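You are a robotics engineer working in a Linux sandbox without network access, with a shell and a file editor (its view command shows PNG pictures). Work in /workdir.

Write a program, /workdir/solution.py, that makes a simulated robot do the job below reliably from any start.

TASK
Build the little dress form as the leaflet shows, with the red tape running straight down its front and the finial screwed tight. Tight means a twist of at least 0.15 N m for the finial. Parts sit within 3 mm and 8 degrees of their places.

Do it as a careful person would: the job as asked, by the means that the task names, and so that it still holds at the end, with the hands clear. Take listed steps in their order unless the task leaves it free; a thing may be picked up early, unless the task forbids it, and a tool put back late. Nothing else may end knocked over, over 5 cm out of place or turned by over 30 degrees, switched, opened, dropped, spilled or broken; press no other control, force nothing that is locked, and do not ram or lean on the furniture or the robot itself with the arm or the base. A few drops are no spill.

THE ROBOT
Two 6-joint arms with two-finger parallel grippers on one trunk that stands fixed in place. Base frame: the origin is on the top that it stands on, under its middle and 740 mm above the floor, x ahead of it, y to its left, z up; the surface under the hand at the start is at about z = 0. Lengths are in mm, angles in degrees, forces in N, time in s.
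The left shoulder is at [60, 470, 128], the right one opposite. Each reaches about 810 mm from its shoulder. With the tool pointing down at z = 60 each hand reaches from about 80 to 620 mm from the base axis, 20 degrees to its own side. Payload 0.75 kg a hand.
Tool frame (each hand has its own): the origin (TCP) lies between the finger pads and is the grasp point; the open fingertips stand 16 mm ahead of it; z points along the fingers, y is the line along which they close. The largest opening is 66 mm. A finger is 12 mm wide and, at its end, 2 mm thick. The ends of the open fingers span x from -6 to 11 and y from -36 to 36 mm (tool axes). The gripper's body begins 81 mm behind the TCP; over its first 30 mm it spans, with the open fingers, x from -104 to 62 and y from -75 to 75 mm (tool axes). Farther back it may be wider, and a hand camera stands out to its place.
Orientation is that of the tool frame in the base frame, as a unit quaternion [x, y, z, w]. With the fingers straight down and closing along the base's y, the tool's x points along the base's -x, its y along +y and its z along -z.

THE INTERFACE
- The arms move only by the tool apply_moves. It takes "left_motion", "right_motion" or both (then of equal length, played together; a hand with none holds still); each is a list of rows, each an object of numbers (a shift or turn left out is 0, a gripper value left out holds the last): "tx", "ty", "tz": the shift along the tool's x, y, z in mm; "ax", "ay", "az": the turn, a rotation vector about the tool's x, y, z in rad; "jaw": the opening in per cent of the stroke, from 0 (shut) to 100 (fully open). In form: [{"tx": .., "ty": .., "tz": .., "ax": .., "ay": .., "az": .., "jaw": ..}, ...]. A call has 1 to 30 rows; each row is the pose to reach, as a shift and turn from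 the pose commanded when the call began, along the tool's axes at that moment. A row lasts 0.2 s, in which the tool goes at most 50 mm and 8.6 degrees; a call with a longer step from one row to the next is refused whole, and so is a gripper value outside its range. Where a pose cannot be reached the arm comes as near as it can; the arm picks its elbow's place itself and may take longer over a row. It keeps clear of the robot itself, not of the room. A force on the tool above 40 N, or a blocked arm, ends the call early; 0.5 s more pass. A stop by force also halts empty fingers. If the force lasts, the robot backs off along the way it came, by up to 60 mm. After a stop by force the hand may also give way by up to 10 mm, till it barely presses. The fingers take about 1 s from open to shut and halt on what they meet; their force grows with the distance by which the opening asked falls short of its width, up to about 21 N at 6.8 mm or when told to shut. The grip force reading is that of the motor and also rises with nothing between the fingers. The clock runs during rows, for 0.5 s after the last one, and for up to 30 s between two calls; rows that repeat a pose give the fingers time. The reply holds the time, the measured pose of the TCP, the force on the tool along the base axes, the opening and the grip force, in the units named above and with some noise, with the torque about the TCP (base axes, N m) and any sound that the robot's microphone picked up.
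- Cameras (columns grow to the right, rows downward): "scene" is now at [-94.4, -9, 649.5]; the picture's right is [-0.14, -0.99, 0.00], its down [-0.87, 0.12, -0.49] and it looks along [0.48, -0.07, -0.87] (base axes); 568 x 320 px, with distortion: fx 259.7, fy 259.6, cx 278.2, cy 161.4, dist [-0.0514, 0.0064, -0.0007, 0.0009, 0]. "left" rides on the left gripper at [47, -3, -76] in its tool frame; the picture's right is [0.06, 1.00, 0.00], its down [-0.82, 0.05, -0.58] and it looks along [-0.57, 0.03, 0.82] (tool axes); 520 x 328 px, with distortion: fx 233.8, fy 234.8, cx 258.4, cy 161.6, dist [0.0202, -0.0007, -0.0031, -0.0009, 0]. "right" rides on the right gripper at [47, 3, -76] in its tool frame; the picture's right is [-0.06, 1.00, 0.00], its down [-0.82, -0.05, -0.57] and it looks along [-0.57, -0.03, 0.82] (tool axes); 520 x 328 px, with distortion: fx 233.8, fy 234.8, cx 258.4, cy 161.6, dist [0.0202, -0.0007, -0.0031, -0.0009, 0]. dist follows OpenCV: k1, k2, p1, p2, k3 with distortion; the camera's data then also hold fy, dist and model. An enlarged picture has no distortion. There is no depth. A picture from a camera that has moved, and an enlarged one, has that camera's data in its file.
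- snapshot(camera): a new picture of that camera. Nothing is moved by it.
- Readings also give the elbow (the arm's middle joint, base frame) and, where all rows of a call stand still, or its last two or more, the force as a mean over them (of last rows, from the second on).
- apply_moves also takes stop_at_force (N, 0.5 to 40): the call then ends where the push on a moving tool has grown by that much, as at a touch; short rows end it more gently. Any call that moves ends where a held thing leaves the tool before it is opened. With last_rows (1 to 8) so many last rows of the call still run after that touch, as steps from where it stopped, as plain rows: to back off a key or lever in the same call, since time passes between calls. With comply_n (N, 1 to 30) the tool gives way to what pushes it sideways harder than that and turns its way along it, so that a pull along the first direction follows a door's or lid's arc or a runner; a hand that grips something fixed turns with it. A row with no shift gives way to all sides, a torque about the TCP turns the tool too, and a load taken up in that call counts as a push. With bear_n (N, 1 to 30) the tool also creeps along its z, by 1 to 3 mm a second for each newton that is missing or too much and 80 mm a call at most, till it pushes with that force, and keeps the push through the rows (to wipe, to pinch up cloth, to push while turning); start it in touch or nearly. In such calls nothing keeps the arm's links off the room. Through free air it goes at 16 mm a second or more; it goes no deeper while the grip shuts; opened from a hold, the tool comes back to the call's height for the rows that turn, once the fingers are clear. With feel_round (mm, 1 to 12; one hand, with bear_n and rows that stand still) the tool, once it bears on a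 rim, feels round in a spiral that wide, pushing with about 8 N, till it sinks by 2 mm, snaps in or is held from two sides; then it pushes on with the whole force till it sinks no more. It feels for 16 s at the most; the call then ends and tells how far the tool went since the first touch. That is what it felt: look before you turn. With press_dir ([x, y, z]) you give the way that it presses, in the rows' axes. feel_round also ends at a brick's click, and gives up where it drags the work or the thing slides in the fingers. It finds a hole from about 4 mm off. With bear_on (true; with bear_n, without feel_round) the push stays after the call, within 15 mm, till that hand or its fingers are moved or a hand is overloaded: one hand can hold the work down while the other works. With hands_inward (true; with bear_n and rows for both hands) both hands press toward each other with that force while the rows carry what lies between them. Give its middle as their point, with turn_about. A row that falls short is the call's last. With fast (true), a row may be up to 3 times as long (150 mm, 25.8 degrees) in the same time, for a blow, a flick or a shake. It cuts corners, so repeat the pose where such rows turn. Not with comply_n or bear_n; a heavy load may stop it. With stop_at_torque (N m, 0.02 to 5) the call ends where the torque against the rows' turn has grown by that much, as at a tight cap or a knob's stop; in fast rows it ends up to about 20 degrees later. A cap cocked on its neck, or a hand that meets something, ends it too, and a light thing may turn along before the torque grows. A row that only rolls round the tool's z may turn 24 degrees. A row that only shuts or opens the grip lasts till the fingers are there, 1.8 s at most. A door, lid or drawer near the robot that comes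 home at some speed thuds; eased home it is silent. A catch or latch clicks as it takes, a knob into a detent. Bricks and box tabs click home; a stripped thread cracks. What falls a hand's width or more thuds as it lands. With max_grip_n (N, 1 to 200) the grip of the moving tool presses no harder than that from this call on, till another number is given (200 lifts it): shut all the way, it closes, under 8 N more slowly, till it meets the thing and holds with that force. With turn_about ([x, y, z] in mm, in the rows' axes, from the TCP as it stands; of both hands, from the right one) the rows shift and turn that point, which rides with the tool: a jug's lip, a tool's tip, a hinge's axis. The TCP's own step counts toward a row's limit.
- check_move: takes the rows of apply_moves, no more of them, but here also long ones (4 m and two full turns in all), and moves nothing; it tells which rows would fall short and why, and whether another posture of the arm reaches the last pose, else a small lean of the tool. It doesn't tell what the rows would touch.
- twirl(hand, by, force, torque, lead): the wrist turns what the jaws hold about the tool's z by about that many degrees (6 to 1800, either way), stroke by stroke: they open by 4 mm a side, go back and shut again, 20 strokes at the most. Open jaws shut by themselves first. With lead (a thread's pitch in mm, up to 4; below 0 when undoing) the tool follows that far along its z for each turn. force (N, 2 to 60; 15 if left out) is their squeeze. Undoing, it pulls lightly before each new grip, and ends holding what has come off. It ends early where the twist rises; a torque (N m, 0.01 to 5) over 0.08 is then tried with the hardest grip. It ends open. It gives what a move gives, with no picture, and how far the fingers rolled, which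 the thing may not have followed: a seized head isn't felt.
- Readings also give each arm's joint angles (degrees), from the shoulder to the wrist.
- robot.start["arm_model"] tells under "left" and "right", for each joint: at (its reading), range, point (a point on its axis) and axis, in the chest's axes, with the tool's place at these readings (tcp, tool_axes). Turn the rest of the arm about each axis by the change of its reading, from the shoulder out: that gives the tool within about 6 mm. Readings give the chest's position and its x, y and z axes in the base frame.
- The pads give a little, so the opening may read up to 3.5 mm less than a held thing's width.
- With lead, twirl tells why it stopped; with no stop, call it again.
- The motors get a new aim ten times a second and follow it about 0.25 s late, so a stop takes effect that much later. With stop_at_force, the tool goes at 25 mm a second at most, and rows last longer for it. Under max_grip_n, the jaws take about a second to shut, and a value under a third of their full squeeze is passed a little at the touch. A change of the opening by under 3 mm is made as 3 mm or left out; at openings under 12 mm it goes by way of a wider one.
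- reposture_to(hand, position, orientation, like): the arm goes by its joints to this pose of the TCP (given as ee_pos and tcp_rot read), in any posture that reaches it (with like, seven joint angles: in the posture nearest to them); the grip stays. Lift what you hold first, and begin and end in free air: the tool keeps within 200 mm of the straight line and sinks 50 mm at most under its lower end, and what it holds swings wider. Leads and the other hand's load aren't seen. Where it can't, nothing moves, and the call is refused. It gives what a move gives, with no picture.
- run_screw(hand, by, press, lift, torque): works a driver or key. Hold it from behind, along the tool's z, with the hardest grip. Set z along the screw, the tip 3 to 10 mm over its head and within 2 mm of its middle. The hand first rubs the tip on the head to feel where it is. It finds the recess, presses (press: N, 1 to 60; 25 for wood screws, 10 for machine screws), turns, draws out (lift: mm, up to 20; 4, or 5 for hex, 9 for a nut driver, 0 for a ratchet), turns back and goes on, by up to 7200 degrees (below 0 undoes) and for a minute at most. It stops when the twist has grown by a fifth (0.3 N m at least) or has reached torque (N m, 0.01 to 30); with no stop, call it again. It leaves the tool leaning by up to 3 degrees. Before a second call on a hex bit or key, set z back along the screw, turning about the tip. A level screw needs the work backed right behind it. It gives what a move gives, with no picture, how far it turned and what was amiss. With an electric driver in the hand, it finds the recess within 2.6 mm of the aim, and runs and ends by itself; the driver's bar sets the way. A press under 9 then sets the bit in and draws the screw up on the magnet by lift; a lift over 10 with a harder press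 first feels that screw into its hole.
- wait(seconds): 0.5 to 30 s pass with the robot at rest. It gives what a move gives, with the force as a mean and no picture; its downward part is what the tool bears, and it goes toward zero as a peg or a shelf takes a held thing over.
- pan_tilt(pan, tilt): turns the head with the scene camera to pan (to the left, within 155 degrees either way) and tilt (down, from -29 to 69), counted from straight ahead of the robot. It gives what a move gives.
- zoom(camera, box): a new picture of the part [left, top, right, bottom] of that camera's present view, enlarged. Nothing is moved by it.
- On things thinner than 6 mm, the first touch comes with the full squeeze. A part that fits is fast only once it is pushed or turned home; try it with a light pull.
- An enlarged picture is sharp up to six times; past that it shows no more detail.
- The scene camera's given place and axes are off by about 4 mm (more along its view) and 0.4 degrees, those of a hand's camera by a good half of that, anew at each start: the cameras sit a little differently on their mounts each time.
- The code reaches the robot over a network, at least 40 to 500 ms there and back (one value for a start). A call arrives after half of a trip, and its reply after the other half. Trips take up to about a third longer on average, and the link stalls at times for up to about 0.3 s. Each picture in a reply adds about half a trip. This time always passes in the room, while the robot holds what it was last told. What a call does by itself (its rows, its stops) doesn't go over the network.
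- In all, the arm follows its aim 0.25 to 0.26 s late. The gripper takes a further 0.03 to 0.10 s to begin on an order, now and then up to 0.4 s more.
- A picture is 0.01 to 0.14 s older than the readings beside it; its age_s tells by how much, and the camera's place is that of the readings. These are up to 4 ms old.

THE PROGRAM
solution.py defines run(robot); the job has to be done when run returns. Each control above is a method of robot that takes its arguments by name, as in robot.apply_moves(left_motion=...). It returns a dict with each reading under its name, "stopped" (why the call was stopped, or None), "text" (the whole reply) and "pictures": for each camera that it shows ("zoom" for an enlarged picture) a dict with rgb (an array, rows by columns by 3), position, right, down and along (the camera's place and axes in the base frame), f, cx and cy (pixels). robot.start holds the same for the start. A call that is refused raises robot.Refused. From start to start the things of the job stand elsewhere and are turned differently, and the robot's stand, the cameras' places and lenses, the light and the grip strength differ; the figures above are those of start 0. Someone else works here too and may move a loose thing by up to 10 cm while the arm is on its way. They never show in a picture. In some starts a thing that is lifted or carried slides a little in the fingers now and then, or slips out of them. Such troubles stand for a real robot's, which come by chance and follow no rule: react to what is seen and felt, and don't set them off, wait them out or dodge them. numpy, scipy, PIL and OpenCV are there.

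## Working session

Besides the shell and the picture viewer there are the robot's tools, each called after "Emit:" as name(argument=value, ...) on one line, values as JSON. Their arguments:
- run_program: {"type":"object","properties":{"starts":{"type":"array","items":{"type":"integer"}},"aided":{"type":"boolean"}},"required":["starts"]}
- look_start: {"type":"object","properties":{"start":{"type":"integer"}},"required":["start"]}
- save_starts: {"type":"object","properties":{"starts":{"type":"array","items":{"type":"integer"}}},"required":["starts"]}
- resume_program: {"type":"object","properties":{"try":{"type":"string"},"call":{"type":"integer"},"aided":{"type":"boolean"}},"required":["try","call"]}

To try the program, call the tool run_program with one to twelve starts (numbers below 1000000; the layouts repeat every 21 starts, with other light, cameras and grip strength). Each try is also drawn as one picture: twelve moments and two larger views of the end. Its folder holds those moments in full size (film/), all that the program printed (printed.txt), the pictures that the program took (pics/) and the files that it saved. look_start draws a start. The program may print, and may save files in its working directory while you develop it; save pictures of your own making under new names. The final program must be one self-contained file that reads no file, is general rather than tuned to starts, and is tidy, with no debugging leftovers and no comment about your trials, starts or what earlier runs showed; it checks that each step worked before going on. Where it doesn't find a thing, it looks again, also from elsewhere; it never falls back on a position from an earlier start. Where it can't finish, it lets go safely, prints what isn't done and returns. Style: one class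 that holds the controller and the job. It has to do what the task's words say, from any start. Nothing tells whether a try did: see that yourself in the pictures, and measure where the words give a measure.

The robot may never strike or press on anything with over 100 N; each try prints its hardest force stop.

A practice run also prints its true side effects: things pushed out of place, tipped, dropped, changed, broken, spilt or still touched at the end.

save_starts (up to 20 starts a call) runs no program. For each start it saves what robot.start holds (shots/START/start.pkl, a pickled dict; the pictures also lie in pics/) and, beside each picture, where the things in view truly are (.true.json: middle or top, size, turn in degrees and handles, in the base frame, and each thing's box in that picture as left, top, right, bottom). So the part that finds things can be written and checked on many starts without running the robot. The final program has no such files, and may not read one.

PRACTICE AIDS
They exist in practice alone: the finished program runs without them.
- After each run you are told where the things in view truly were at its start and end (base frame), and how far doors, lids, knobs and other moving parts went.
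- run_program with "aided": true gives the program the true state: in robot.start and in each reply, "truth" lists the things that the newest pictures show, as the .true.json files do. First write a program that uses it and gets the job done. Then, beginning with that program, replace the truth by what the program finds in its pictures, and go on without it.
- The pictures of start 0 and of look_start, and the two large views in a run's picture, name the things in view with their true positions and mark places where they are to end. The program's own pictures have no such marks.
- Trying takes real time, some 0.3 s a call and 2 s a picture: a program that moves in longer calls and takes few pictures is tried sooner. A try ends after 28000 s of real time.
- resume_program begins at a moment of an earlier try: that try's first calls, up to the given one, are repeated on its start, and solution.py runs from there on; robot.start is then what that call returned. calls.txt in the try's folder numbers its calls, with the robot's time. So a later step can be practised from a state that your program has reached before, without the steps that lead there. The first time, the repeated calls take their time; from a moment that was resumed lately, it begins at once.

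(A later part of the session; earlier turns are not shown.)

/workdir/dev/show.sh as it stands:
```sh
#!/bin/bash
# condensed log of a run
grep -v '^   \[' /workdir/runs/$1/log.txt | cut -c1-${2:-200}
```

```bash
cd /workdir/dev; cat src/h_*.py src/i_*.py dbg.py e10.py state.py lib.py
```

```text
    # -------------------------------------------------------------- screwing the finial
    def round_rod(self, angle):
        axis = shift(*self.seat("finial")[:3, 3])
        return axis @ turn(2, angle) @ inv(axis)

    def at_finial(self, azimuth, lean, rise=0.0):
        """The tool pose with the fingers on either side of the finial, well clear of the cap."""
        return shift(*self.seat("finial")[:3, 3] + (0, 0, 13.5 + rise)) @ tool_turn(azimuth, lean) @ shift(*-PAD)

    def azimuth(self, hand):
        return heading(self.tool(hand) @ turn(2, np.pi / 2)) - np.pi / 2

    def stroke_plan(self):
        """The hand and lean that can turn the finial farthest in one stroke, and where that begins."""
        prisms, azimuths, plans = self.things(but=ROUND), np.arange(144) * -5 * DEG, []
        for hand in HANDS:
            for lean in np.arange(-30, 31, 10) * DEG:
                run = np.array([self.posture(hand, self.at_finial(azimuth, lean, 4)) for azimuth in azimuths])
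                good = [within_limits(q, 8 * DEG) for q in run] & (self.room(hand, run, prisms, 50) > 10)
                for first in range(72):
                    count = np.argmin(np.append(good[first:first + 35], False))
                    if count > 12 and abs(np.diff(run[first:first + count], axis=0)).max() < 1:
                        span, stretch = (count - 1) * 5 * DEG, run[first:first + count, 2].mean() - LOWEST[2]
                        merit = span - abs(lean) - 2 * np.exp(-stretch / (12 * DEG)) - 0.01 * abs(run[first, 5])
                        plans.append(Record(merit=merit, hand=hand, lean=lean, first=azimuths[first], span=span))
        if not plans:
            raise Setback("no hand can turn the finial")
        return max(plans, key=lambda plan: plan.merit)

    def sweep(self, hand, T, angle, in_air=False, **options):
        """Carries the tool from pose T round the rod; True if the torque ended that."""
        run = [self.posture(hand, self.round_rod(part) @ T) for part in np.linspace(0, angle, 41)[1:]]
        return self.run_joints(hand, np.array(run), 42 if abs(angle) > 1 else 15, in_air, **options)

    def straddle(self, plan):
        """Brings the open fingers down on either side of the finial."""
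        hand, azimuth = plan.hand, plan.first - plan.span / 2
        self.park(other_hand(hand))
        self.set_jaws(hand, 66)
        self.travel(hand, self.posture(hand, self.at_finial(azimuth, plan.lean, 22)))
        for rise in (8, 2):
            view = self.take(hand)
            seen = [self.measure(view, name) for name in PARTS[:5:-1]]
            view = self.close_up(self.middle("cap"), 110)
            if not any(seen) or not any([self.measure(view, name) for name in PARTS[:5:-1]]):
                raise Setback("the form is not where it was")
            self.glide(hand, self.at_finial(azimuth, plan.lean, rise), 5)

    def pinch(self, plan, azimuth):
        """Takes a new grip on the finial; gives the pose to turn from, which bears on it lightly."""
        hand, now = plan.hand, self.azimuth(plan.hand)
        self.sweep(hand, self.at_finial(now, plan.lean, 3), wrap(azimuth - now), in_air=True)
        goal = carry(self.at_finial(azimuth, plan.lean), PAD)
        for _ in range(4):
            miss = self.trim(hand, PAD, goal)
            if norm(miss) < 1.3:
                break
        self.set_jaws(hand, 0)
        self.say("pinch", miss.round(1), self.arms[hand].opening, self.reply[hand + "_grasp_force"])
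        if abs(self.arms[hand].opening - FINIAL_GRIP) > 0.8:
            raise Setback("the fingers do not sit on the finial")
        return self.at_finial(azimuth, plan.lean, -1.5)

    def twist_felt(self, hand):
        """The torque with which the hand turns the finial, without the wrist's own friction."""
        moments = [self.read(self.robot.wait(seconds=0.5))[hand + "_moment"] for _ in range(4)]
        return -np.mean(moments, axis=0) @ self.tool(hand)[:3, 2] - WRIST_FRICTION

    def wrench(self, hand):
        """Turns on by small steps, but not so far that slipping fingers could squeeze the finial out."""
        arm, felt = self.arms[hand], [0.0]
        while len(felt) < 12 and max(felt) < AMPLE and felt[-1] > max(felt) - 0.07 and arm.opening > FINIAL_GRIP - 0.8:
            step = self.posture(hand, self.round_rod(-3 * DEG) @ self.tool(hand)) - arm.q
            self.send(hand, [arm.command + step / 2, arm.command + step])
            felt.append(self.twist_felt(hand))
        self.say("wrench", np.array(felt), arm.opening)
        return felt

    def tighten(self):
        """Screws the finial down stroke by stroke, tightens it and turns the wound-up form straight again."""
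        plan = self.stroke_plan()
        hand, snug, peaks = plan.hand, False, []
        self.straddle(plan)
        for _ in range(int(9 * 2 * np.pi / plan.span) + 8):
            if snug:
                self.sweep(hand, self.pinch(plan, plan.first - plan.span / 2 + 15 * DEG), -6 * DEG)
                felt = self.wrench(hand)
                snug = max(felt) > 0.08
                peaks += [max(felt)] * int(snug)
                if max(felt) > ENOUGH or len(peaks) > (2 if max(peaks, default=0) > TIGHT + 0.01 else 5):
                    break
            else:
                snug = self.sweep(hand, self.pinch(plan, plan.first), -plan.span, stop_at_torque=0.07)
                self.say("stroke", snug, (carry(self.tool(hand), PAD) - self.seat("finial")[:3, 3]).round(1))
                sunk = min(PITCH * abs(wrap(self.azimuth(hand) - plan.first)) / 2 / np.pi, self.off_seat("finial")[2])
                self.stored["finial"] = shift(z=-sunk) @ self.stored["finial"]
                self.loosen(SLOTS["finial"], spread(0.1, 0.3, 0.1, 0))
            self.let_go(hand)
        else:
            raise Setback("the finial does not get tight")
        self.torque = max(peaks)
        self.unwind(plan, 6.3 * SLACK + max(felt[-1], 0) / STACK_STIFFNESS)

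    def unwind(self, plan, angle):
        """Turns the form by its tight finial, through the slack of the tenons only, and lets go."""
        hand = plan.hand
        self.expect_twist(0)
        self.sweep(hand, self.at_finial(self.azimuth(hand), plan.lean, -1.5), angle)
        self.let_go(hand)
        self.glide(hand, shift(z=20) @ self.tool(hand), 8)

    def twist_of(self, name):
        """How far a part is turned from the line of the foot's tenon."""
        return wrap(2 * (heading(self.place(name)) - heading(self.place("foot")))) / 2

    def expect_twist(self, each):
        """Believes every tenon's joint to be turned by about so much."""
        for k, name in enumerate(PARTS[1:7], 1):
            more = turn(2, k * each - self.twist_of(name))
            self.rebase(name, lambda x: self.place(name, x) @ more, (name,))
            self.loosen(SLOTS[name], spread(0.5, 0.1, 0.1, 3))
        for name in ROUND[:2]:
            self.loosen(SLOTS[name], spread(0.5, 0.1, 0.1, 0))

    # -------------------------------------------------------------- the steps in their order
    def advance(self):
        """Brings the next part one step nearer to its seat."""
        wanted = PARTS[len(self.stack)]
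        name = next((arm.load for arm in self.arms.values() if arm.load), None) or self.in_the_way() or wanted
        onward = name == wanted
        if not self.holder(name):
            if onward and name in TAPED and upright(self.place(name)):
                self.find_tape(name)
            option = self.choose_grip(name, onward)
            self.say("grip", name, option.hand, round(option.cost, 1), option.opening, round(np.degrees(np.arccos(-option.grip[2, 2]))))
            self.pick(name, option)
            self.say("held", deg6(between(inv(option.grip), self.grip_pose(name))), self.arms[option.hand].opening)
        hand = self.holder(name)
        cost, angle = self.seat_plan(name, hand, inv(self.grip_pose(name)))
        if onward and self.taken_upright and np.isfinite(cost) and not self.in_the_way():
            self.set_on(name, hand, angle)
        else:
            self.put_down(hand, onward)

    def withdraw(self, hand):
        """Lifts a hand from whatever it is at; a part that it has lost is taken as missing."""
        arm = self.arms[hand]
        if arm.load:
            try:
                self.check_load(hand)
            except Setback:
                name, self.last_seen = arm.load, self.middle(arm.load)
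                arm.load = None
                self.forget(name)
        if not arm.load and arm.opening < 60:
            self.set_jaws(hand, arm.opening + 12)
        for rise in () if self.is_parked(hand) else (45, 30, 15):
            if within_limits(self.posture(hand, shift(z=rise) @ self.tool(hand))):
                self.glide(hand, shift(z=rise) @ self.tool(hand), 8)
                break
        if not arm.load and arm.opening < 60:
            self.set_jaws(hand, 66)

    def recover(self, thoroughly):
        """Gets the hands clear and finds out how things stand; a part still held may be kept."""
        for hand in sorted(HANDS, key=self.is_parked):
            self.withdraw(hand)
            if self.arms[hand].load:
                if not thoroughly:
                    return
                self.put_down(hand, False)
            self.park(hand)
        self.review()

    def build(self):
        self.clear_view()
        self.find_front()
        self.go_on()

    def go_on(self, last=99):
        setbacks = 0
        for _ in range(40):
            try:
                if setbacks:
                    self.recover(setbacks > 1)
                self.survey(hands_first=len(self.failed_grips) % 3 == 2)
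                for hand in HANDS:
                    if len(self.arms[hand].used) < 7:
                        self.calibrate(hand)
                if len(self.stack) >= last:
                    return
                if len(self.stack) < len(PARTS):
                    self.advance()
                elif not self.torque:
                    self.tighten()
                else:
                    self.recover(True)
                    self.say("END", self.torque, [round(self.twist_of(n) / DEG, 1) for n in PARTS[1:7]], [self.told(n)[1] for n in PARTS[:7]])
                    for n in self.stack[1:]: self.say(n, deg6(self.off_seat(n)))
                    return
                setbacks = 0
            except Setback as setback:
                setbacks += 1
                self.say("SETBACK", setback)
                if setbacks > 5:
                    raise
import pickle, time, signal, traceback
np.set_printoptions(precision=2, suppress=True, linewidth=200)
TRUE_NAME={'foot':'iron foot','column':'turned column','hem':'hem plate','hip':'hip section','waist':'waist section','bust':'bust section','shoulder':'shoulder section','neck':'neck piece','cap':'neck cap','finial':'finial'}
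OY={'hip':-1.75,'bust':2.8,'shoulder':1.0,'waist':-0.3}
def deg6(s): return np.r_[s[:3],s[3:]/DEG].round(1)
class Debug(DressFormBuilder):
    def __init__(s,robot,state=None):
        s.moves=[]; s.states={}; s.pending=[]; s.truth={}; s.views=[]; s.logf=open('log.txt','w'); s.t0=time.time()
        class Tap:
            def __getattr__(_,k):
                a=getattr(robot,k)
                if not callable(a): return a
                def f(**kw):
                    r=a(**kw)
                    for t in r.get('truth') or []: s.truth[t['name']]=t
                    if 'sound' in r.get('text','').lower() or 'heard' in r.get('text','').lower(): s.say('SOUND',{k:v for k,v in r.items() if 'sound' in k or 'hear' in k})
                    s.ncall+=1
                    return r
                return f
        s.ncall=0
        for t in robot.start.get('truth') or []: s.truth[t['name']]=t
        s.torque=0
        if state: s.__dict__.update(state); s.robot=Tap()
        else: super().__init__(Tap())
    def save(s):
        s.states[s.ncall]=pickle.dumps({k:v for k,v in s.__dict__.items() if not callable(v) and k not in ('robot','moves','states','pending','views','logf','t0','lenses')}|{'lenses':{c:dict(l,rgb=np.zeros(l['rgb'].shape[:2]+(0,))) for c,l in s.lenses.items()}})
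    def send(s,hand,commands,jaw=None,**o):
        a=s.arms[hand]; m=Record(call=s.ncall+1,hand=hand,c0=a.command.copy(),q0=a.q.copy(),rows=np.array(commands),jaw=jaw,load=a.load,goal=getattr(s,'goal',None),who=[f.name for f in traceback.extract_stack()[-5:-1]])
        s.goal=None
        try: return super().send(hand,commands,jaw,**o)
        finally: m.q=a.q.copy(); m.force=s.reply[hand+'_force']; m.moment=s.reply[hand+'_moment']; s.moves.append(m)
    def run_joints(s,hand,run,*a,**k):
        s.goal=np.array(run[-1]); return super().run_joints(hand,run,*a,**k)
    def trim(s,hand,point,goal,in_air=True):
        r=super().trim(hand,point,goal,in_air); n=s.arms[hand].load
        s.moves[-1].trim=Record(miss=r,in_air=in_air,name=n,off=s.off_seat(n) if n and PARTS.index(n)==len(s.stack) else None); return r
    def track(s,view,name,doubt):
        A=s.grip_pose(name); n=len(view.fits); r=super().track(view,name,doubt)
        if len(view.fits)>n+1 and view.fits[n].surprise>=30: s.say('TRACK',name,view.camera,r,deg6(between(A,s.grip_pose(name))),'v%d'%view.n)
        return r
    def say(s,*a):
        s.pending+=[('[%d]'%s.ncall,)+a]
    def out(s,*a): print(*a,file=s.logf,flush=True)
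    def take(s,camera,box=None):
        v=super().take(camera,box); v.fits=[]; v.n=len(s.views); v.call=s.ncall; v.tag=getattr(s,'tag','')
        v.cam0=s.camera(camera); v.q={h:s.arms[h].q.copy() for h in HANDS}
        s.flush(); s.views.append(v); return v
    def note(s,view,name,fit):
        view.fits.append(Record(name=name,pose=fit.pose,share=fit.share,count=fit.count,surprise=fit.surprise,at=fit.edges.at,solids=[(o,T) for o,_,T in view.solids],balls=view.balls,held=s.holder(name)))
    def flush(s):
        if s.views and hasattr(s.views[-1],'image'): s.flush1()
        for a in s.pending: s.out(*a)
        s.pending=[]
    def flush1(s):
        v=s.views[-1]; im=cv2.resize(v.rgb[:,:,::-1],None,fx=2,fy=2,interpolation=cv2.INTER_CUBIC)
        for f in v.fits:
            for p in f.at: cv2.circle(im,tuple(int(x) for x in (p+.5)*32-8),12,(255,0,255) if f.surprise<30 else (0,0,255),-1,cv2.LINE_AA,4)
        cv2.putText(im,'%d %s %s'%(v.n,v.camera,v.tag),(5,20),0,0.7,(0,255,255),2)
        cv2.imwrite('v%03d.jpg'%v.n,im if v.camera=='scene' else im,[cv2.IMWRITE_JPEG_QUALITY,88])
        s.out('   [%d] v'%v.call,v.n,v.camera,v.tag,' '.join('%s:%.2f/%d/%.0f'%(f.name,f.share,f.count,f.surprise) for f in v.fits))
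        v.jpg=cv2.imencode('.jpg',v.rgb,[cv2.IMWRITE_JPEG_QUALITY,95,cv2.IMWRITE_JPEG_SAMPLING_FACTOR,cv2.IMWRITE_JPEG_SAMPLING_FACTOR_444])[1]
        del v.image,v.edge_maps,v.solids,v.rgb
    def dump(s):
        s.say('time',time.time()-s.t0); s.flush(); pickle.dump(s.views,open('views.pkl','wb')); s.save(); pickle.dump(s.states,open('states.pkl','wb')); pickle.dump(s.moves,open('moves.pkl','wb'))
    def true_pose(s,name):
        t=s.truth.get(TRUE_NAME[name])
        return t and shift(t['centre'][0],t['centre'][1],0)@turn(2,t.get('yaw',-90)*DEG)@shift(0,OY.get(name,0),0)
    def told(s,name):
        t=s.truth.get(TRUE_NAME[name],{}); return t.get('centre'),t.get('yaw'),t.get('tilt')
    def est(s,name):
        T=s.place(name); return np.r_[(T@shift(0,-OY.get(name,0),FULL_HEIGHT[name]/2))[:3,3],heading(T)/DEG,np.arccos(min(1,T[2,2]))/DEG].round(1)
    def advance(s):
        s.tag=PARTS[len(s.stack)]; s.save(); return super().advance()
    def calibrate(s,h):
        if not any(a.used for a in s.arms.values()):
            for n in PARTS: s.say('found',n,s.est(n),s.told(n),n in s.tape_seen)
            s.say('front',s.front)
        s.tag='cal'; return super().calibrate(h)
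    def tell(s):
        if s.truth: s.robot.snapshot(camera='scene'); s.say('    ',' '.join('%s%s'%(n[:3],s.told(n)[1]) for n in PARTS[:7]),s.told('shoulder')[0],s.told('finial'))
    def let_go(s,h):
        if s.tag=='screw' or s.arms[h].load=='finial': s.tell()
        return super().let_go(h)
    def wrench(s,h):
        s.save(); r=super().wrench(h); s.tell(); s.take(h); return r
    def stroke_plan(s):
        p=super().stroke_plan(); s.say('plan',p.hand,p.lean/DEG,p.first/DEG,p.span/DEG); return p
    def tighten(s):
        s.tag='screw'; s.save(); return super().tighten()
    def recover(s,*a):
        s.tag='recover'; return super().recover(*a)
STATE=None; LIMIT=1500
def too_long(*a): raise TimeoutError('real time limit')
def run(robot):
    signal.signal(signal.SIGALRM,too_long); signal.alarm(LIMIT)
    s=Debug(robot,STATE and pickle.loads(STATE))
    try: work(s)
    except Exception:
        s.say(traceback.format_exc()); print(traceback.format_exc()[-200:])
    finally: signal.alarm(0); s.dump()
def work(s):
    s.build()
"""state.py RUN CALL -> st.py holding that saved state"""
import pickle,sys
S=pickle.load(open(f'/workdir/runs/{sys.argv[1]}/states.pkl','rb'))
if len(sys.argv)<3: print(list(S))
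else: open('/workdir/dev/st.py','w').write('STATE=%r\n'%S[int(sys.argv[2])])
import glob,pickle,time,sys,os
exec(''.join(open(f).read() for f in sorted(glob.glob('/workdir/dev/src/[a-y]_*.py')))+open('/workdir/dev/dbg.py').read())
def tpose(truth,name):
    t=truth.get(TRUE_NAME[name])
    return t and shift(t['centre'][0],t['centre'][1],0)@turn(2,t.get('yaw',-90)*DEG)@shift(0,OY.get(name,0),0)
```

```bash
cd /workdir/dev; ls ../runs | tail -6; ./show.sh 042_start1 170 | tail -32; echo ------; ./show.sh 042_start2 170 | grep -n -A22 'grip cap' | head -50
```

```text
042_start0
042_start1
042_start2
042_start3
sim_start0
sim_start3
                                                ~~~~~~~~~~~~~~~^^
  File "solution.py", line 1788, in advance
    self.set_on(name, hand, angle)
    ~~~~~~~~~~~^^^^^^^^^^^^^^^^^^^
  File "solution.py", line 1634, in set_on
    self.sweep(hand, self.over_seat(name, angle, self.off_seat(name)[2] - 2.5), -FIRST_STROKE)
    ~~~~~~~~~~^^^^^^^^^^^^^^^^^^^^^^^^^^^^^^^^^^^^^^^^^^^^^^^^^^^^^^^^^^^^^^^^^^^^^^^^^^^^^^^^
  File "solution.py", line 1680, in sweep
    return self.run_joints(hand, np.array(run), 42 if abs(angle) > 1 else 15, in_air, **options)
           ~~~~~~~~~~~~~~~^^^^^^^^^^^^^^^^^^^^^^^^^^^^^^^^^^^^^^^^^^^^^^^^^^^^^^^^^^^^^^^^^^^^^^
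  File "solution.py", line 1886, in run_joints
    s.goal=np.array(run[-1]); return super().run_joints(hand,run,*a,**k)
                                     ~~~~~~~~~~~~~~~~~~^^^^^^^^^^^^^^^^^
  File "solution.py", line 1119, in run_joints
    if self.send(hand, rows[first:first + 30], **options):
       ~~~~~~~~~^^^^^^^^^^^^^^^^^^^^^^^^^^^^^^^^^^^^^^^^^
  File "solution.py", line 1883, in send
    try: return super().send(hand,commands,jaw,**o)
                ~~~~~~~~~~~~^^^^^^^^^^^^^^^^^^^^^^^
  File "solution.py", line 1087, in send
    reply = self.read(self.robot.apply_moves(**{hand + "_motion": rows}, **options))
                      ~~~~~~~~~~~~~~~~~~~~~~^^^^^^^^^^^^^^^^^^^^^^^^^^^^^^^^^^^^^^^
  File "solution.py", line 1867, in f
    r=a(**kw)
           ~~~~~~~~~~~~^^
Refused: row 4 steps farther than a row can; nothing moved

[454] time 510.0579340457916
------
76:[350] grip cap left 4.2 66 30
77-[362] at [-0.4 -0.4 -0.6  0.3 -0.2  0.1]
78-[365] held [-0.2 -0.4 -0.9 -0.3 -1.4  0.2] 30.8
79-[380] peck 0 -0.6 [ 0.3  0.2 15.4 -0.4 -0.4  0. ] [1.6, -8.4, 2.9]
80-[393] peck 1 -2.8 [-0.3  0.4 13.2 -0.5 -0.5  0. ] [2.6, -11.0, 6.7]
81-[395] down [ 0.2 -0.1 13.  -1.3 -1.2  0. ] [1.8, -9.1, 10.0]
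82-[401] TRACK cap left False [-0.  0. -0.  0.  0.  0.] v103
83-[401] set False [ 0.4  0.1 13.  -1.2 -1.2  0. ] [173.8 -50.3 284.1  75.9   1.9] ([177.0, -46.0, 281.0], 87.0, 57)
84-[401] SETBACK the cap does not sit right
85-[412] TRACK cap scene False [ 0. -0.  0.  0.  0.  0.] v112
86-[418] identify [-57. 399.  18.] 
87-[419] identify [ 144. -505.   18.] 
88-[420] identify [389. -73.  18.] cap:0.37/0.1 cap:0.26/-0.0 cap:0.20/1.0
89-[421] identify [-58. 407.  18.] 
90-[422] identify [ -20. -456.   18.] 
91-[423] identify [-100. -444.   18.] cap:0.14/0.1 cap:0.13/-0.1 cap:0.10/1.0
92-[428] identify [ 127. -546.   18.] 
93-[429] identify [361. -70.  18.] cap:0.40/-0.2 cap:0.39/0.1 cap:0.23/1.0
94-[430] identify [ 115. -553.   18.] 
95-[431] identify [  95. -421.   18.] 
96-[436] identify [ 392. -114.   18.] cap:0.36/0.1 cap:0.35/-0.0 cap:0.22/1.0
97-[437] identify [-53.  27.  18.] 
98-[438] identify [-60.   3.  18.] 
--
106:[452] grip cap left 3.3 66 20
107-[455] SETBACK the cap is not where it was
108-[468] TRACK cap scene False [0. 0. 0. 0. 0. 0.] v158
109-[474] identify [ -55. -378.   18.] cap:0.06/1.0 cap:0.02/-0.1 cap:0.02/0.1
110-[475] identify [-56. 404.  18.] 
111-[476] identify [ 147. -503.   18.] 
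112-[477] identify [390. -72.  18.] cap:0.34/0.1 cap:0.26/-0.1 cap:0.19/1.0
113-[478] identify [ -15. -458.   18.] cap:0.09/0.0 cap:0.08/-0.0
114-[479] identify [ -90. -440.   18.] cap:0.22/-0.1 cap:0.18/0.1 cap:0.16/1.0
115-[484] identify [ 124. -550.   18.] 
116-[485] identify [364. -70.  18.] cap:0.40/0.2 cap:0.36/-0.2 cap:0.21/1.0
117-[486] identify [ 144. -496.   18.] 
118-[491] identify [ 393. -112.   18.] cap:0.35/0.0 cap:0.35/-0.0 cap:0.17/1.0
119-[492] identify [-53.  28.  18.] 
120-[493] identify [-59.   6.  18.] 
121-[498] identify [ -53. -534.   18.] 
122-[499] identify [391. -35.  18.] cap:0.34/0.1 cap:0.30/0.1 cap:0.22/1.0
123-[500] identify [-55. -15.  18.] 
124-[501] identify [ -13. -459.   18.] 
125-[502] identify [ -93. -436.   18.] cap:0.13/-0.1 cap:0.10/0.1 cap:0.06/1.0
126-[506] identify [-60. 409.  18.] 
127-[507] identify [-56.  -1.  18.] 
128-[511] identify [ -51. -313.   18.] 
```

```bash
cd /workdir/dev; for s in 0 1 2 3; do echo == $s; ./show.sh 042_start$s 120 | grep -E 'grip |peck|down |SETBACK' | sed 's/  */ /g' | cut -c1-70; done | awk '{printf "%s | ", $0; if (NR%3==0) print ""}'
```

```text
== 0 | [58] grip column left 0.2 66 0 | [89] peck 0 -5.2 [ 0.3 0.1 4.3 -0.3 0.3 0.1] [-1.9, 6.1, 0.0] | 
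[92] down [ 0.9 0.3 -0.3 -0.3 0.5 0.1] [-3.8, 14.5, 1.5] | [98] grip hem right 0.4 66 0 | [131] peck 0 -6.4 [-0.2 0.2 3.1 -0.3 0.7 -0.5] [2.5, 8.9, 0.6] | 
[134] down [-1.3 0.1 -0.6 -0.1 1.5 -0.4] [1.0, 8.1, 7.4] | [140] grip hip left 0.3 66 0 | [172] peck 0 -6.2 [ 0.2 0.2 3.3 0.3 -0. 0.3] [0.3, -2.4, -1.6] | 
[175] down [ 0.4 0.1 0. 0.4 -0.4 0.2] [2.9, -10.3, 5.4] | [181] grip waist right 0.5 66 0 | [214] peck 0 -5.0 [-0.4 0.2 4.5 -0.3 0.2 0.2] [4.5, 10.7, 3.5] | 
[217] down [-0.5 -0.1 0.3 -0.2 0.5 0.3] [3.4, 11.0, 7.2] | [223] grip bust left 1.2 66 0 | [240] SETBACK the left arm did not get through: stopped in row 8 (left | 
[258] grip bust left 1.2 66 0 | [288] peck 0 -6.2 [-0.5 -0.1 3.3 0.3 0.4 -0. ] [3.2, -15.0, 6.4] | [291] down [-0.4 -0.4 0.9 0.4 -0.2 -0. ] [2.6, -14.4, 7.1] | 
[297] grip shoulder right 3.5 66 10 | [329] peck 0 -6.0 [0.3 0.3 3.5 0.2 0.3 0.5] [5.2, 12.9, 6.1] | [332] down [ 0.7 0.8 -0.4 0.5 0.7 0.9] [5.6, 11.9, 7.3] | 
[338] grip neck right 3.1 66 20 | [371] peck 0 -5.0 [ 0.1 -0.4 29. 0.1 -0.2 -0. ] [-0.8, -0.7, -4.9] | [382] down [ 0.8 -0.5 -1.2 0.4 0.2 0. ] [2.9, 9.9, 5.7] | 
[388] grip cap left 3.3 66 20 | [396] SETBACK the cap is not where it was | [414] grip cap left 3.3 66 20 | 
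[445] peck 0 -6.6 [-0.1 -0.1 9.4 0.5 0.2 0. ] [3.5, -10.2, 5.8] | [450] down [-0.2 -0.6 -2.9 0.5 0.2 0. ] [2.8, -9.7, 4.2] | [456] grip finial left 3.0 66 20 | 
[486] peck 0 -1.6 [ 0.3 0.1 6.4 0.1 -0.2 -0. ] [3.3, -10.2, 8.0] | [488] down [ 0.2 -0.6 6.3 0.6 -0.4 -0. ] [2.2, -8.3, 9.7] | == 1 | 
[57] grip column left 0.5 66 0 | [62] SETBACK the column is not where it was | [80] grip column left 0.6 66 0 | 
[109] peck 0 -1.8 [ 0.9 0.1 7.7 -0.1 0.3 0.3] [-3.8, 14.1, -0.4] | [122] peck 1 -5.6 [-0.2 0.4 3.9 0.1 -0.6 0.5] [3.5, -15.5, 0.9] | [125] down [-0.1 0.1 -1. 0.1 -0.9 0.5] [2.7, -14.0, 6.3] | 
[131] grip hem right 0.2 66 0 | [162] peck 0 -5.7 [ 0.4 -0.1 3.8 -0.1 0.2 0.3] [1.9, 8.5, 1.0] | [165] down [ 0.3 -0.1 0. 0.3 1.2 0.2] [2.4, 6.2, 11.0] | 
[171] grip hip right 1.2 66 10 | [202] peck 0 -5.7 [ 0.1 -0.5 3.8 -0.3 -0.8 0.2] [-1.0, -2.4, -0.6] | [205] down [-1.4 -0.1 0. -0. -0. 0.3] [0.4, 2.2, 16.0] | 
[211] grip waist right 0.5 66 0 | [242] peck 0 -8.4 [-0.1 0.3 1.1 0.2 0.5 0.3] [2.4, 8.7, 3.1] | [244] down [-0.1 0.5 0.7 0.4 1.3 0.4] [0.0, 6.0, 10.7] | 
[250] grip bust right 0.3 66 0 | [282] peck 0 -5.4 [-0. -0.5 4.1 -0. -0.1 0.3] [0.7, 5.8, 0.2] | [285] down [ 0.8 -0.2 1.4 0.2 0.4 0.4] [1.7, 9.7, 7.9] | 
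[291] grip shoulder right 0.5 66 0 | [322] peck 0 -9.0 [-0.1 -0.1 0.5 -0.1 -1.9 -1.1] [3.1, 7.7, 4.6] | [324] down [-0.3 -0.1 -0.7 -0.1 -1.4 -1. ] [4.1, 11.6, 11.5] | 
[330] grip neck right 1.7 66 10 | [362] peck 0 -8.0 [-0.3 -0.2 26. -0.1 -1.6 -0. ] [3.4, 9.3, 5.6] | [372] down [-0.5 -0.8 -0.7 -0.1 -1.7 -0. ] [3.3, 11.3, 7.7] | 
[378] grip cap right 4.0 66 30 | [409] peck 0 -6.7 [ 0.5 -0. 9.3 -0.6 0.1 -0. ] [0.0, 0.4, -4.5] | [414] down [ 0.4 -0.5 -0.1 0.3 0. -0. ] [1.8, 7.1, 6.0] | 
[420] grip finial left 9.1 66 30 | [452] peck 0 -2.5 [ 0.5 -0.1 5.5 -0.4 -1.2 -0. ] [1.2, -10.6, 9.2] | [454] down [ 1.3 0.3 5.3 -0.4 -1.7 -0. ] [1.6, -10.2, 10.9] | 
== 2 | [54] grip column right 0.1 66 0 | [84] peck 0 -5.6 [-0.1 0.1 3.9 -0.5 -0.8 -0.1] [0.0, 1.6, 0.6] | 
[87] down [-0. -0.1 -0.3 -0.5 -0.6 -0. ] [-2.7, -8.4, 4.8] | [93] grip hem right 0.2 66 0 | [123] peck 0 -5.4 [-0.3 0.1 4.1 0.6 0.6 0.3] [1.2, 5.8, 1.5] | 
[126] down [-1.5 0.5 -0.5 0.8 1.6 0.3] [0.6, 4.3, 12.1] | [137] grip hip left 1.3 66 10 | [168] peck 0 -6.4 [ 0.2 -0.3 3.1 0. 0. -0.1] [1.9, -13.3, 2.0] | 
[171] down [ 0.6 -0.4 -0.1 0.1 -0.7 -0.1] [3.0, -12.2, 5.6] | [177] grip waist right 0.2 66 0 | [208] peck 0 -5.9 [ 0.2 -0.1 3.6 -0. 0.2 -0.1] [3.5, 9.7, 2.7] | 
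[211] down [ 0.2 -0.2 0.1 0.1 0.5 -0.2] [3.2, 8.4, 6.5] | [217] grip bust left 2.4 66 20 | [250] peck 0 -6.3 [-0.2 0.1 3.2 -0.1 -0.1 0.3] [1.4, -4.3, -0.2] | 
[253] down [-0.3 0.1 0.2 0.1 -0.8 0.4] [3.3, -11.5, 6.3] | [259] grip shoulder right 2.4 66 10 | [291] peck 0 -6.3 [ 0. 0.7 3.2 -0.2 -0.1 -0.6] [4.6, 10.1, 5.0] | 
[294] down [ 0.6 0.9 -0.5 0. 0.1 -0.6] [3.2, 9.9, 6.5] | [300] grip neck right 1.5 66 0 | [333] peck 0 -6.5 [ 0.1 -0.3 27.5 -0.1 0.1 -0. ] [3.0, 11.9, 7.4] | 
[344] down [ 0.6 -0.5 -0.6 0.1 0.7 -0. ] [3.2, 10.2, 8.6] | [350] grip cap left 4.2 66 30 | [380] peck 0 -0.6 [ 0.3 0.2 15.4 -0.4 -0.4 0. ] [1.6, -8.4, 2.9] | 
[393] peck 1 -2.8 [-0.3 0.4 13.2 -0.5 -0.5 0. ] [2.6, -11.0, 6.7] | [395] down [ 0.2 -0.1 13. -1.3 -1.2 0. ] [1.8, -9.1, 10.0] | [401] SETBACK the cap does not sit right | 
[452] grip cap left 3.3 66 20 | [455] SETBACK the cap is not where it was | [597] SETBACK not found: cap | 
[742] SETBACK not found: cap | [898] SETBACK not found: cap | [1049] SETBACK not found: cap | 
== 3 | [56] grip column left 0.6 66 0 | [86] peck 0 -7.6 [-0.4 -0. 1.9 0.1 -0.2 0.2] [3.7, -14.7, 0.8] | 
[88] down [-0. 0. -0.5 0.2 -0.8 0.1] [1.9, -12.8, 6.2] | [94] grip hem right 0.2 66 0 | [126] peck 0 -7.2 [ 0.3 -0.3 2.3 -0.4 -1.1 0.5] [1.2, 4.6, 0.8] | 
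[128] down [ 0. -0.1 -0. -0.1 -0.3 0.5] [0.1, 4.2, 15.0] | [134] grip hip right 0.2 66 0 | [166] peck 0 -6.0 [ 0. 0.1 3.5 0.1 -0.6 0.2] [-1.7, -6.3, -2.3] | 
[169] down [-0.5 0.2 0.4 0.3 0.2 0.2] [2.1, 6.1, 13.4] | [175] grip waist right 0.2 66 0 | [206] peck 0 -6.7 [ 0.2 -0.1 2.8 0.1 -1. -0.4] [0.8, 4.1, 1.9] | 
[209] down [-1.2 0.5 0.3 0.3 -0.5 -0.4] [2.0, 7.3, 12.3] | [215] grip bust left 2.5 66 20 | [247] peck 0 -4.5 [ 0.2 0.1 5. 0.1 -0.4 0.6] [3.5, -11.7, 5.4] | 
[250] down [ 0.3 0.1 -0.1 0.2 -0.3 0.2] [3.4, -11.7, 5.8] | [256] grip shoulder right 0.5 66 0 | [289] peck 0 -6.5 [-0.2 0.4 3. 0.4 -0.2 -0.2] [3.5, 12.2, 5.8] | 
[292] down [-0.8 0.3 -1.2 0.4 0.1 -0.2] [2.7, 10.2, 6.9] | [298] grip neck right 4.0 66 20 | [330] peck 0 5.2 [ 0.7 -1.1 39.2 0.2 2.2 0. ] [3.6, 6.7, 20.4] | 
[346] peck 1 1.3 [-0.4 -0.5 35.3 -2.7 -2.1 -0. ] [4.4, 6.8, 12.9] | [363] peck 2 0.0 [ 0.4 -0.7 34. -0.2 0.4 0. ] [4.2, 8.9, 8.0] | [376] peck 3 -5.7 [ 0.4 0.2 28.3 -0.4 -0.1 -0. ] [5.5, 9.1, 4.7] | 
[381] down [ 0. -0.2 18.3 -0.1 0.8 0. ] [3.6, 8.8, 8.4] | [387] SETBACK the neck does not sit right | [399] grip neck right 2.0 66 10 | 
[428] peck 0 -5.4 [ 0.1 0.2 28.6 -0.2 -0.1 -0. ] [2.7, 4.4, 1.0] | [439] down [ 0. 0.2 -0.6 -0.1 0.6 0. ] [4.5, 9.5, 7.2] | [445] grip cap right 2.3 66 10 | 
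[477] peck 0 -5.9 [-0.7 -0. 10.1 -0. -0. 0. ] [1.0, 3.6, -1.1] | [482] down [-0.8 0.2 -1.5 -0.1 0.1 -0. ] [2.5, 10.3, 5.9] | [488] grip finial left 4.5 66 30 | 
[519] peck 0 -1.5 [ 1. 0.5 6.5 -0.2 -1. 0. ] [1.0, -10.1, 8.6] | [521] down [ 1.4 0.5 6.4 -0.9 -1.6 0. ] [1.4, -9.8, 11.5] | 
```

```bash
cd /workdir/dev; cat mont.py; grep -n -E '^   \[(3[6-9][0-9]|40[0-9]|41[0-2])\]' ../runs/042_start2/log.txt | cut -c1-150 | head -40; grep -n -E '^   \[(3[2-9][0-9])\]' ../runs/042_start3/log.txt | cut -c1-150 | head -60
```

```text
import cv2,numpy as np,sys,glob
def mont(ims,cols,out,scale=1):
    h=max(i.shape[0] for i in ims); w=max(i.shape[1] for i in ims)
    ims=[np.pad(i,((0,h-i.shape[0]),(0,w-i.shape[1]),(0,0))) for i in ims]
    while len(ims)%cols: ims.append(np.zeros_like(ims[0]))
    m=np.vstack([np.hstack(ims[i:i+cols]) for i in range(0,len(ims),cols)])
    if scale!=1: m=cv2.resize(m,None,fx=scale,fy=scale,interpolation=cv2.INTER_AREA if scale<1 else cv2.INTER_CUBIC)
    cv2.imwrite(out,m)
if __name__=='__main__':
    mont([cv2.imread(f) for f in sys.argv[3:]],int(sys.argv[1]),'/workdir/pics/t.png',float(sys.argv[2]))
174:   [365] v 96 left cap cap:0.84/49/2
176:   [369] v 97 left cap cap:0.87/48/3 neck:0.55/31/inf shoulder:0.96/45/1
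177:   [370] v 98 scene cap cap:0.55/13/inf neck:0.92/49/0 shoulder:0.92/60/3
178:   [372] v 99 left cap cap:0.90/52/2 neck:0.57/28/2 shoulder:0.93/40/8
179:   [373] v 100 scene cap cap:0.65/12/inf neck:0.90/47/1 shoulder:0.90/46/3
181:   [383] v 101 left cap cap:0.87/49/2 neck:0.60/28/3 shoulder:0.95/42/6
182:   [384] v 102 scene cap cap:0.56/13/inf neck:0.92/50/0 shoulder:0.91/49/3
185:   [401] v 103 left cap cap:0.57/50/35 cap:0.76/64/33
189:   [404] v 104 scene recover foot:0.90/212/0
190:   [405] v 105 scene recover 
191:   [406] v 106 scene recover hem:0.79/63/1
192:   [407] v 107 scene recover hip:1.00/45/3
193:   [408] v 108 scene recover 
194:   [409] v 109 scene recover bust:0.87/27/2
195:   [410] v 110 scene recover shoulder:0.91/69/1
196:   [411] v 111 scene recover neck:0.81/48/0
197:   [412] v 112 scene recover cap:0.50/56/inf cap:0.46/51/inf
173:   [320] v 92 scene neck neck:0.89/56/42 shoulder:0.79/92/4 bust:0.93/28/1
174:   [322] v 93 right neck neck:0.64/35/8 shoulder:0.96/46/5
175:   [323] v 94 scene neck neck:0.55/32/inf shoulder:0.80/94/3 bust:0.84/27/1
176:   [325] v 95 right neck neck:0.55/28/2 shoulder:0.93/50/7
177:   [326] v 96 scene neck neck:0.68/40/35 shoulder:0.79/93/2 bust:0.90/27/1
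179:   [333] v 97 right neck neck:0.52/27/inf neck:0.65/32/1 shoulder:0.98/53/4
181:   [334] v 98 scene neck neck:0.83/49/44 shoulder:0.80/94/5 bust:0.88/29/1
182:   [336] v 99 right neck neck:0.82/42/18 shoulder:0.98/49/11
183:   [337] v 100 scene neck neck:0.73/43/43 shoulder:0.76/91/11 bust:0.84/27/2
184:   [339] v 101 right neck neck:0.78/38/4 shoulder:0.96/47/12
185:   [340] v 102 scene neck neck:0.67/36/20 shoulder:0.81/87/6 bust:0.83/25/1
187:   [349] v 103 right neck neck:0.78/40/5 shoulder:0.98/55/8
188:   [350] v 104 scene neck neck:0.77/42/6 shoulder:0.83/90/9 bust:0.91/30/1
189:   [352] v 105 right neck neck:0.67/33/1 shoulder:0.98/49/2
190:   [353] v 106 scene neck neck:0.90/44/4 shoulder:0.88/96/5 bust:0.85/29/1
191:   [355] v 107 right neck neck:0.64/32/1 shoulder:0.96/47/1
192:   [356] v 108 scene neck neck:0.89/46/2 shoulder:0.83/93/4 bust:0.78/25/1
194:   [366] v 109 right neck neck:0.67/33/0 shoulder:1.00/45/1
195:   [367] v 110 scene neck neck:0.92/49/3 shoulder:0.85/94/4 bust:0.85/28/1
198:   [387] v 111 right neck neck:0.47/31/inf neck:0.37/19/inf
202:   [390] v 112 scene recover foot:0.86/186/2
203:   [391] v 113 scene recover 
204:   [392] v 114 scene recover hem:0.82/67/1
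205:   [393] v 115 scene recover hip:1.00/40/3
206:   [394] v 116 scene recover 
207:   [395] v 117 scene recover bust:0.88/28/1
208:   [396] v 118 scene recover shoulder:0.81/69/4
209:   [397] v 119 scene recover neck:0.56/55/15
210:   [398] v 120 scene recover cap:0.85/63/0
211:   [399] v 121 scene recover finial:0.79/58/0
```

```bash
cd /workdir/runs/042_start2; python3 ../../dev/mont.py 2 0.7 v101.jpg v102.jpg v103.jpg v112.jpg
```

```text
(no output)
```

View /workdir/pics/t.png

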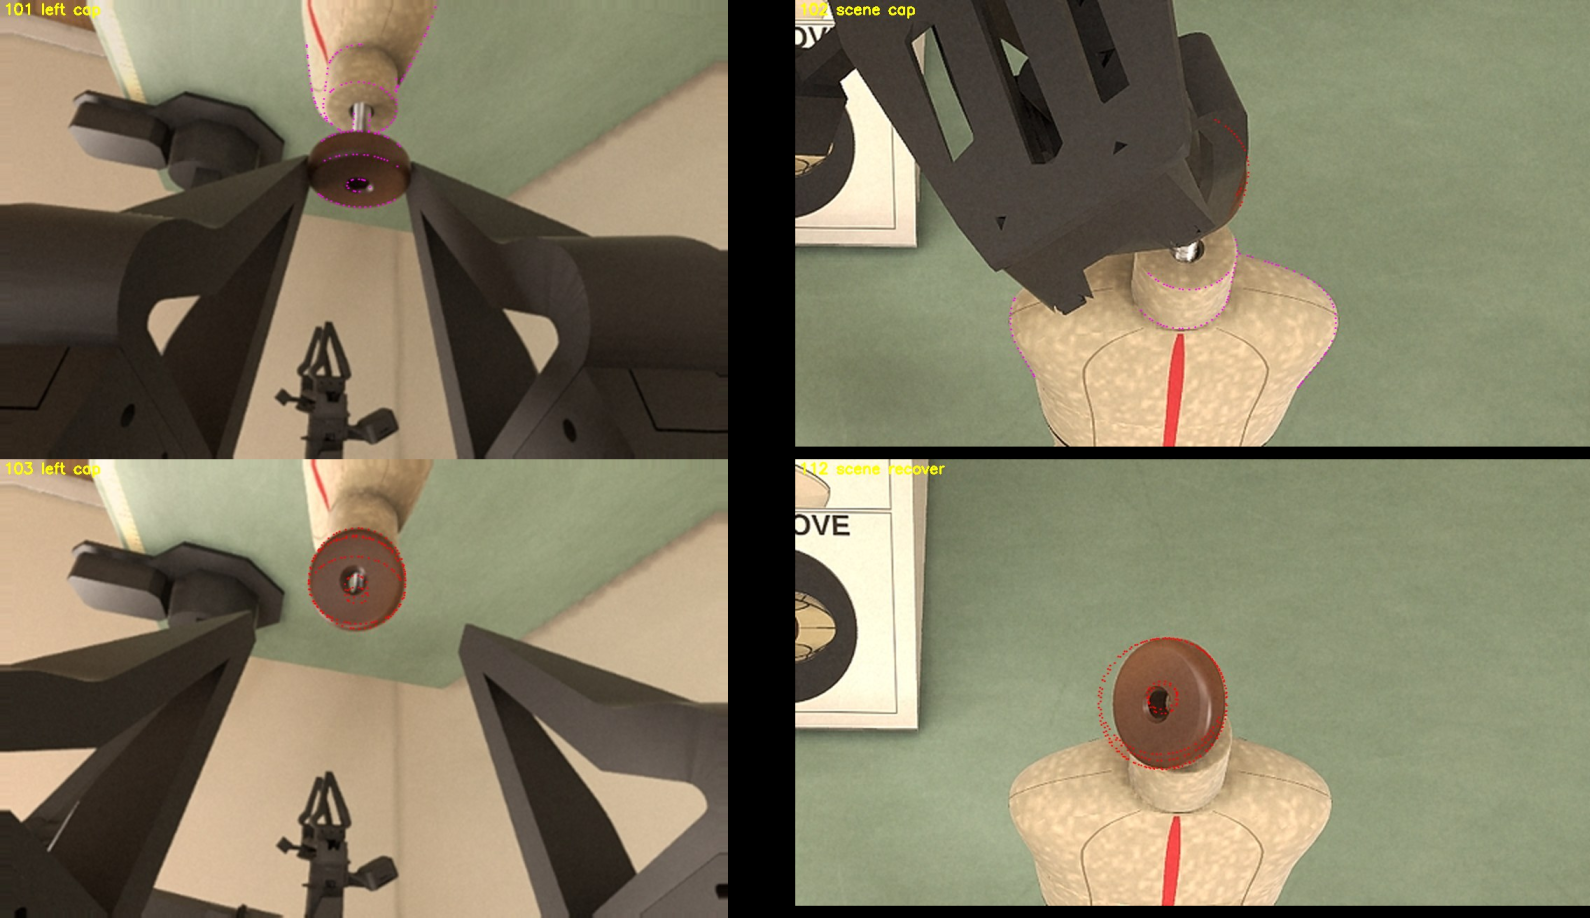

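```bash
cd /workdir/runs/042_start3; python3 ../../dev/mont.py 3 0.55 v095.jpg v096.jpg v099.jpg v109.jpg v110.jpg v111.jpg v119.jpg v122.jpg v123.jpg
```

```text
(no output)
```

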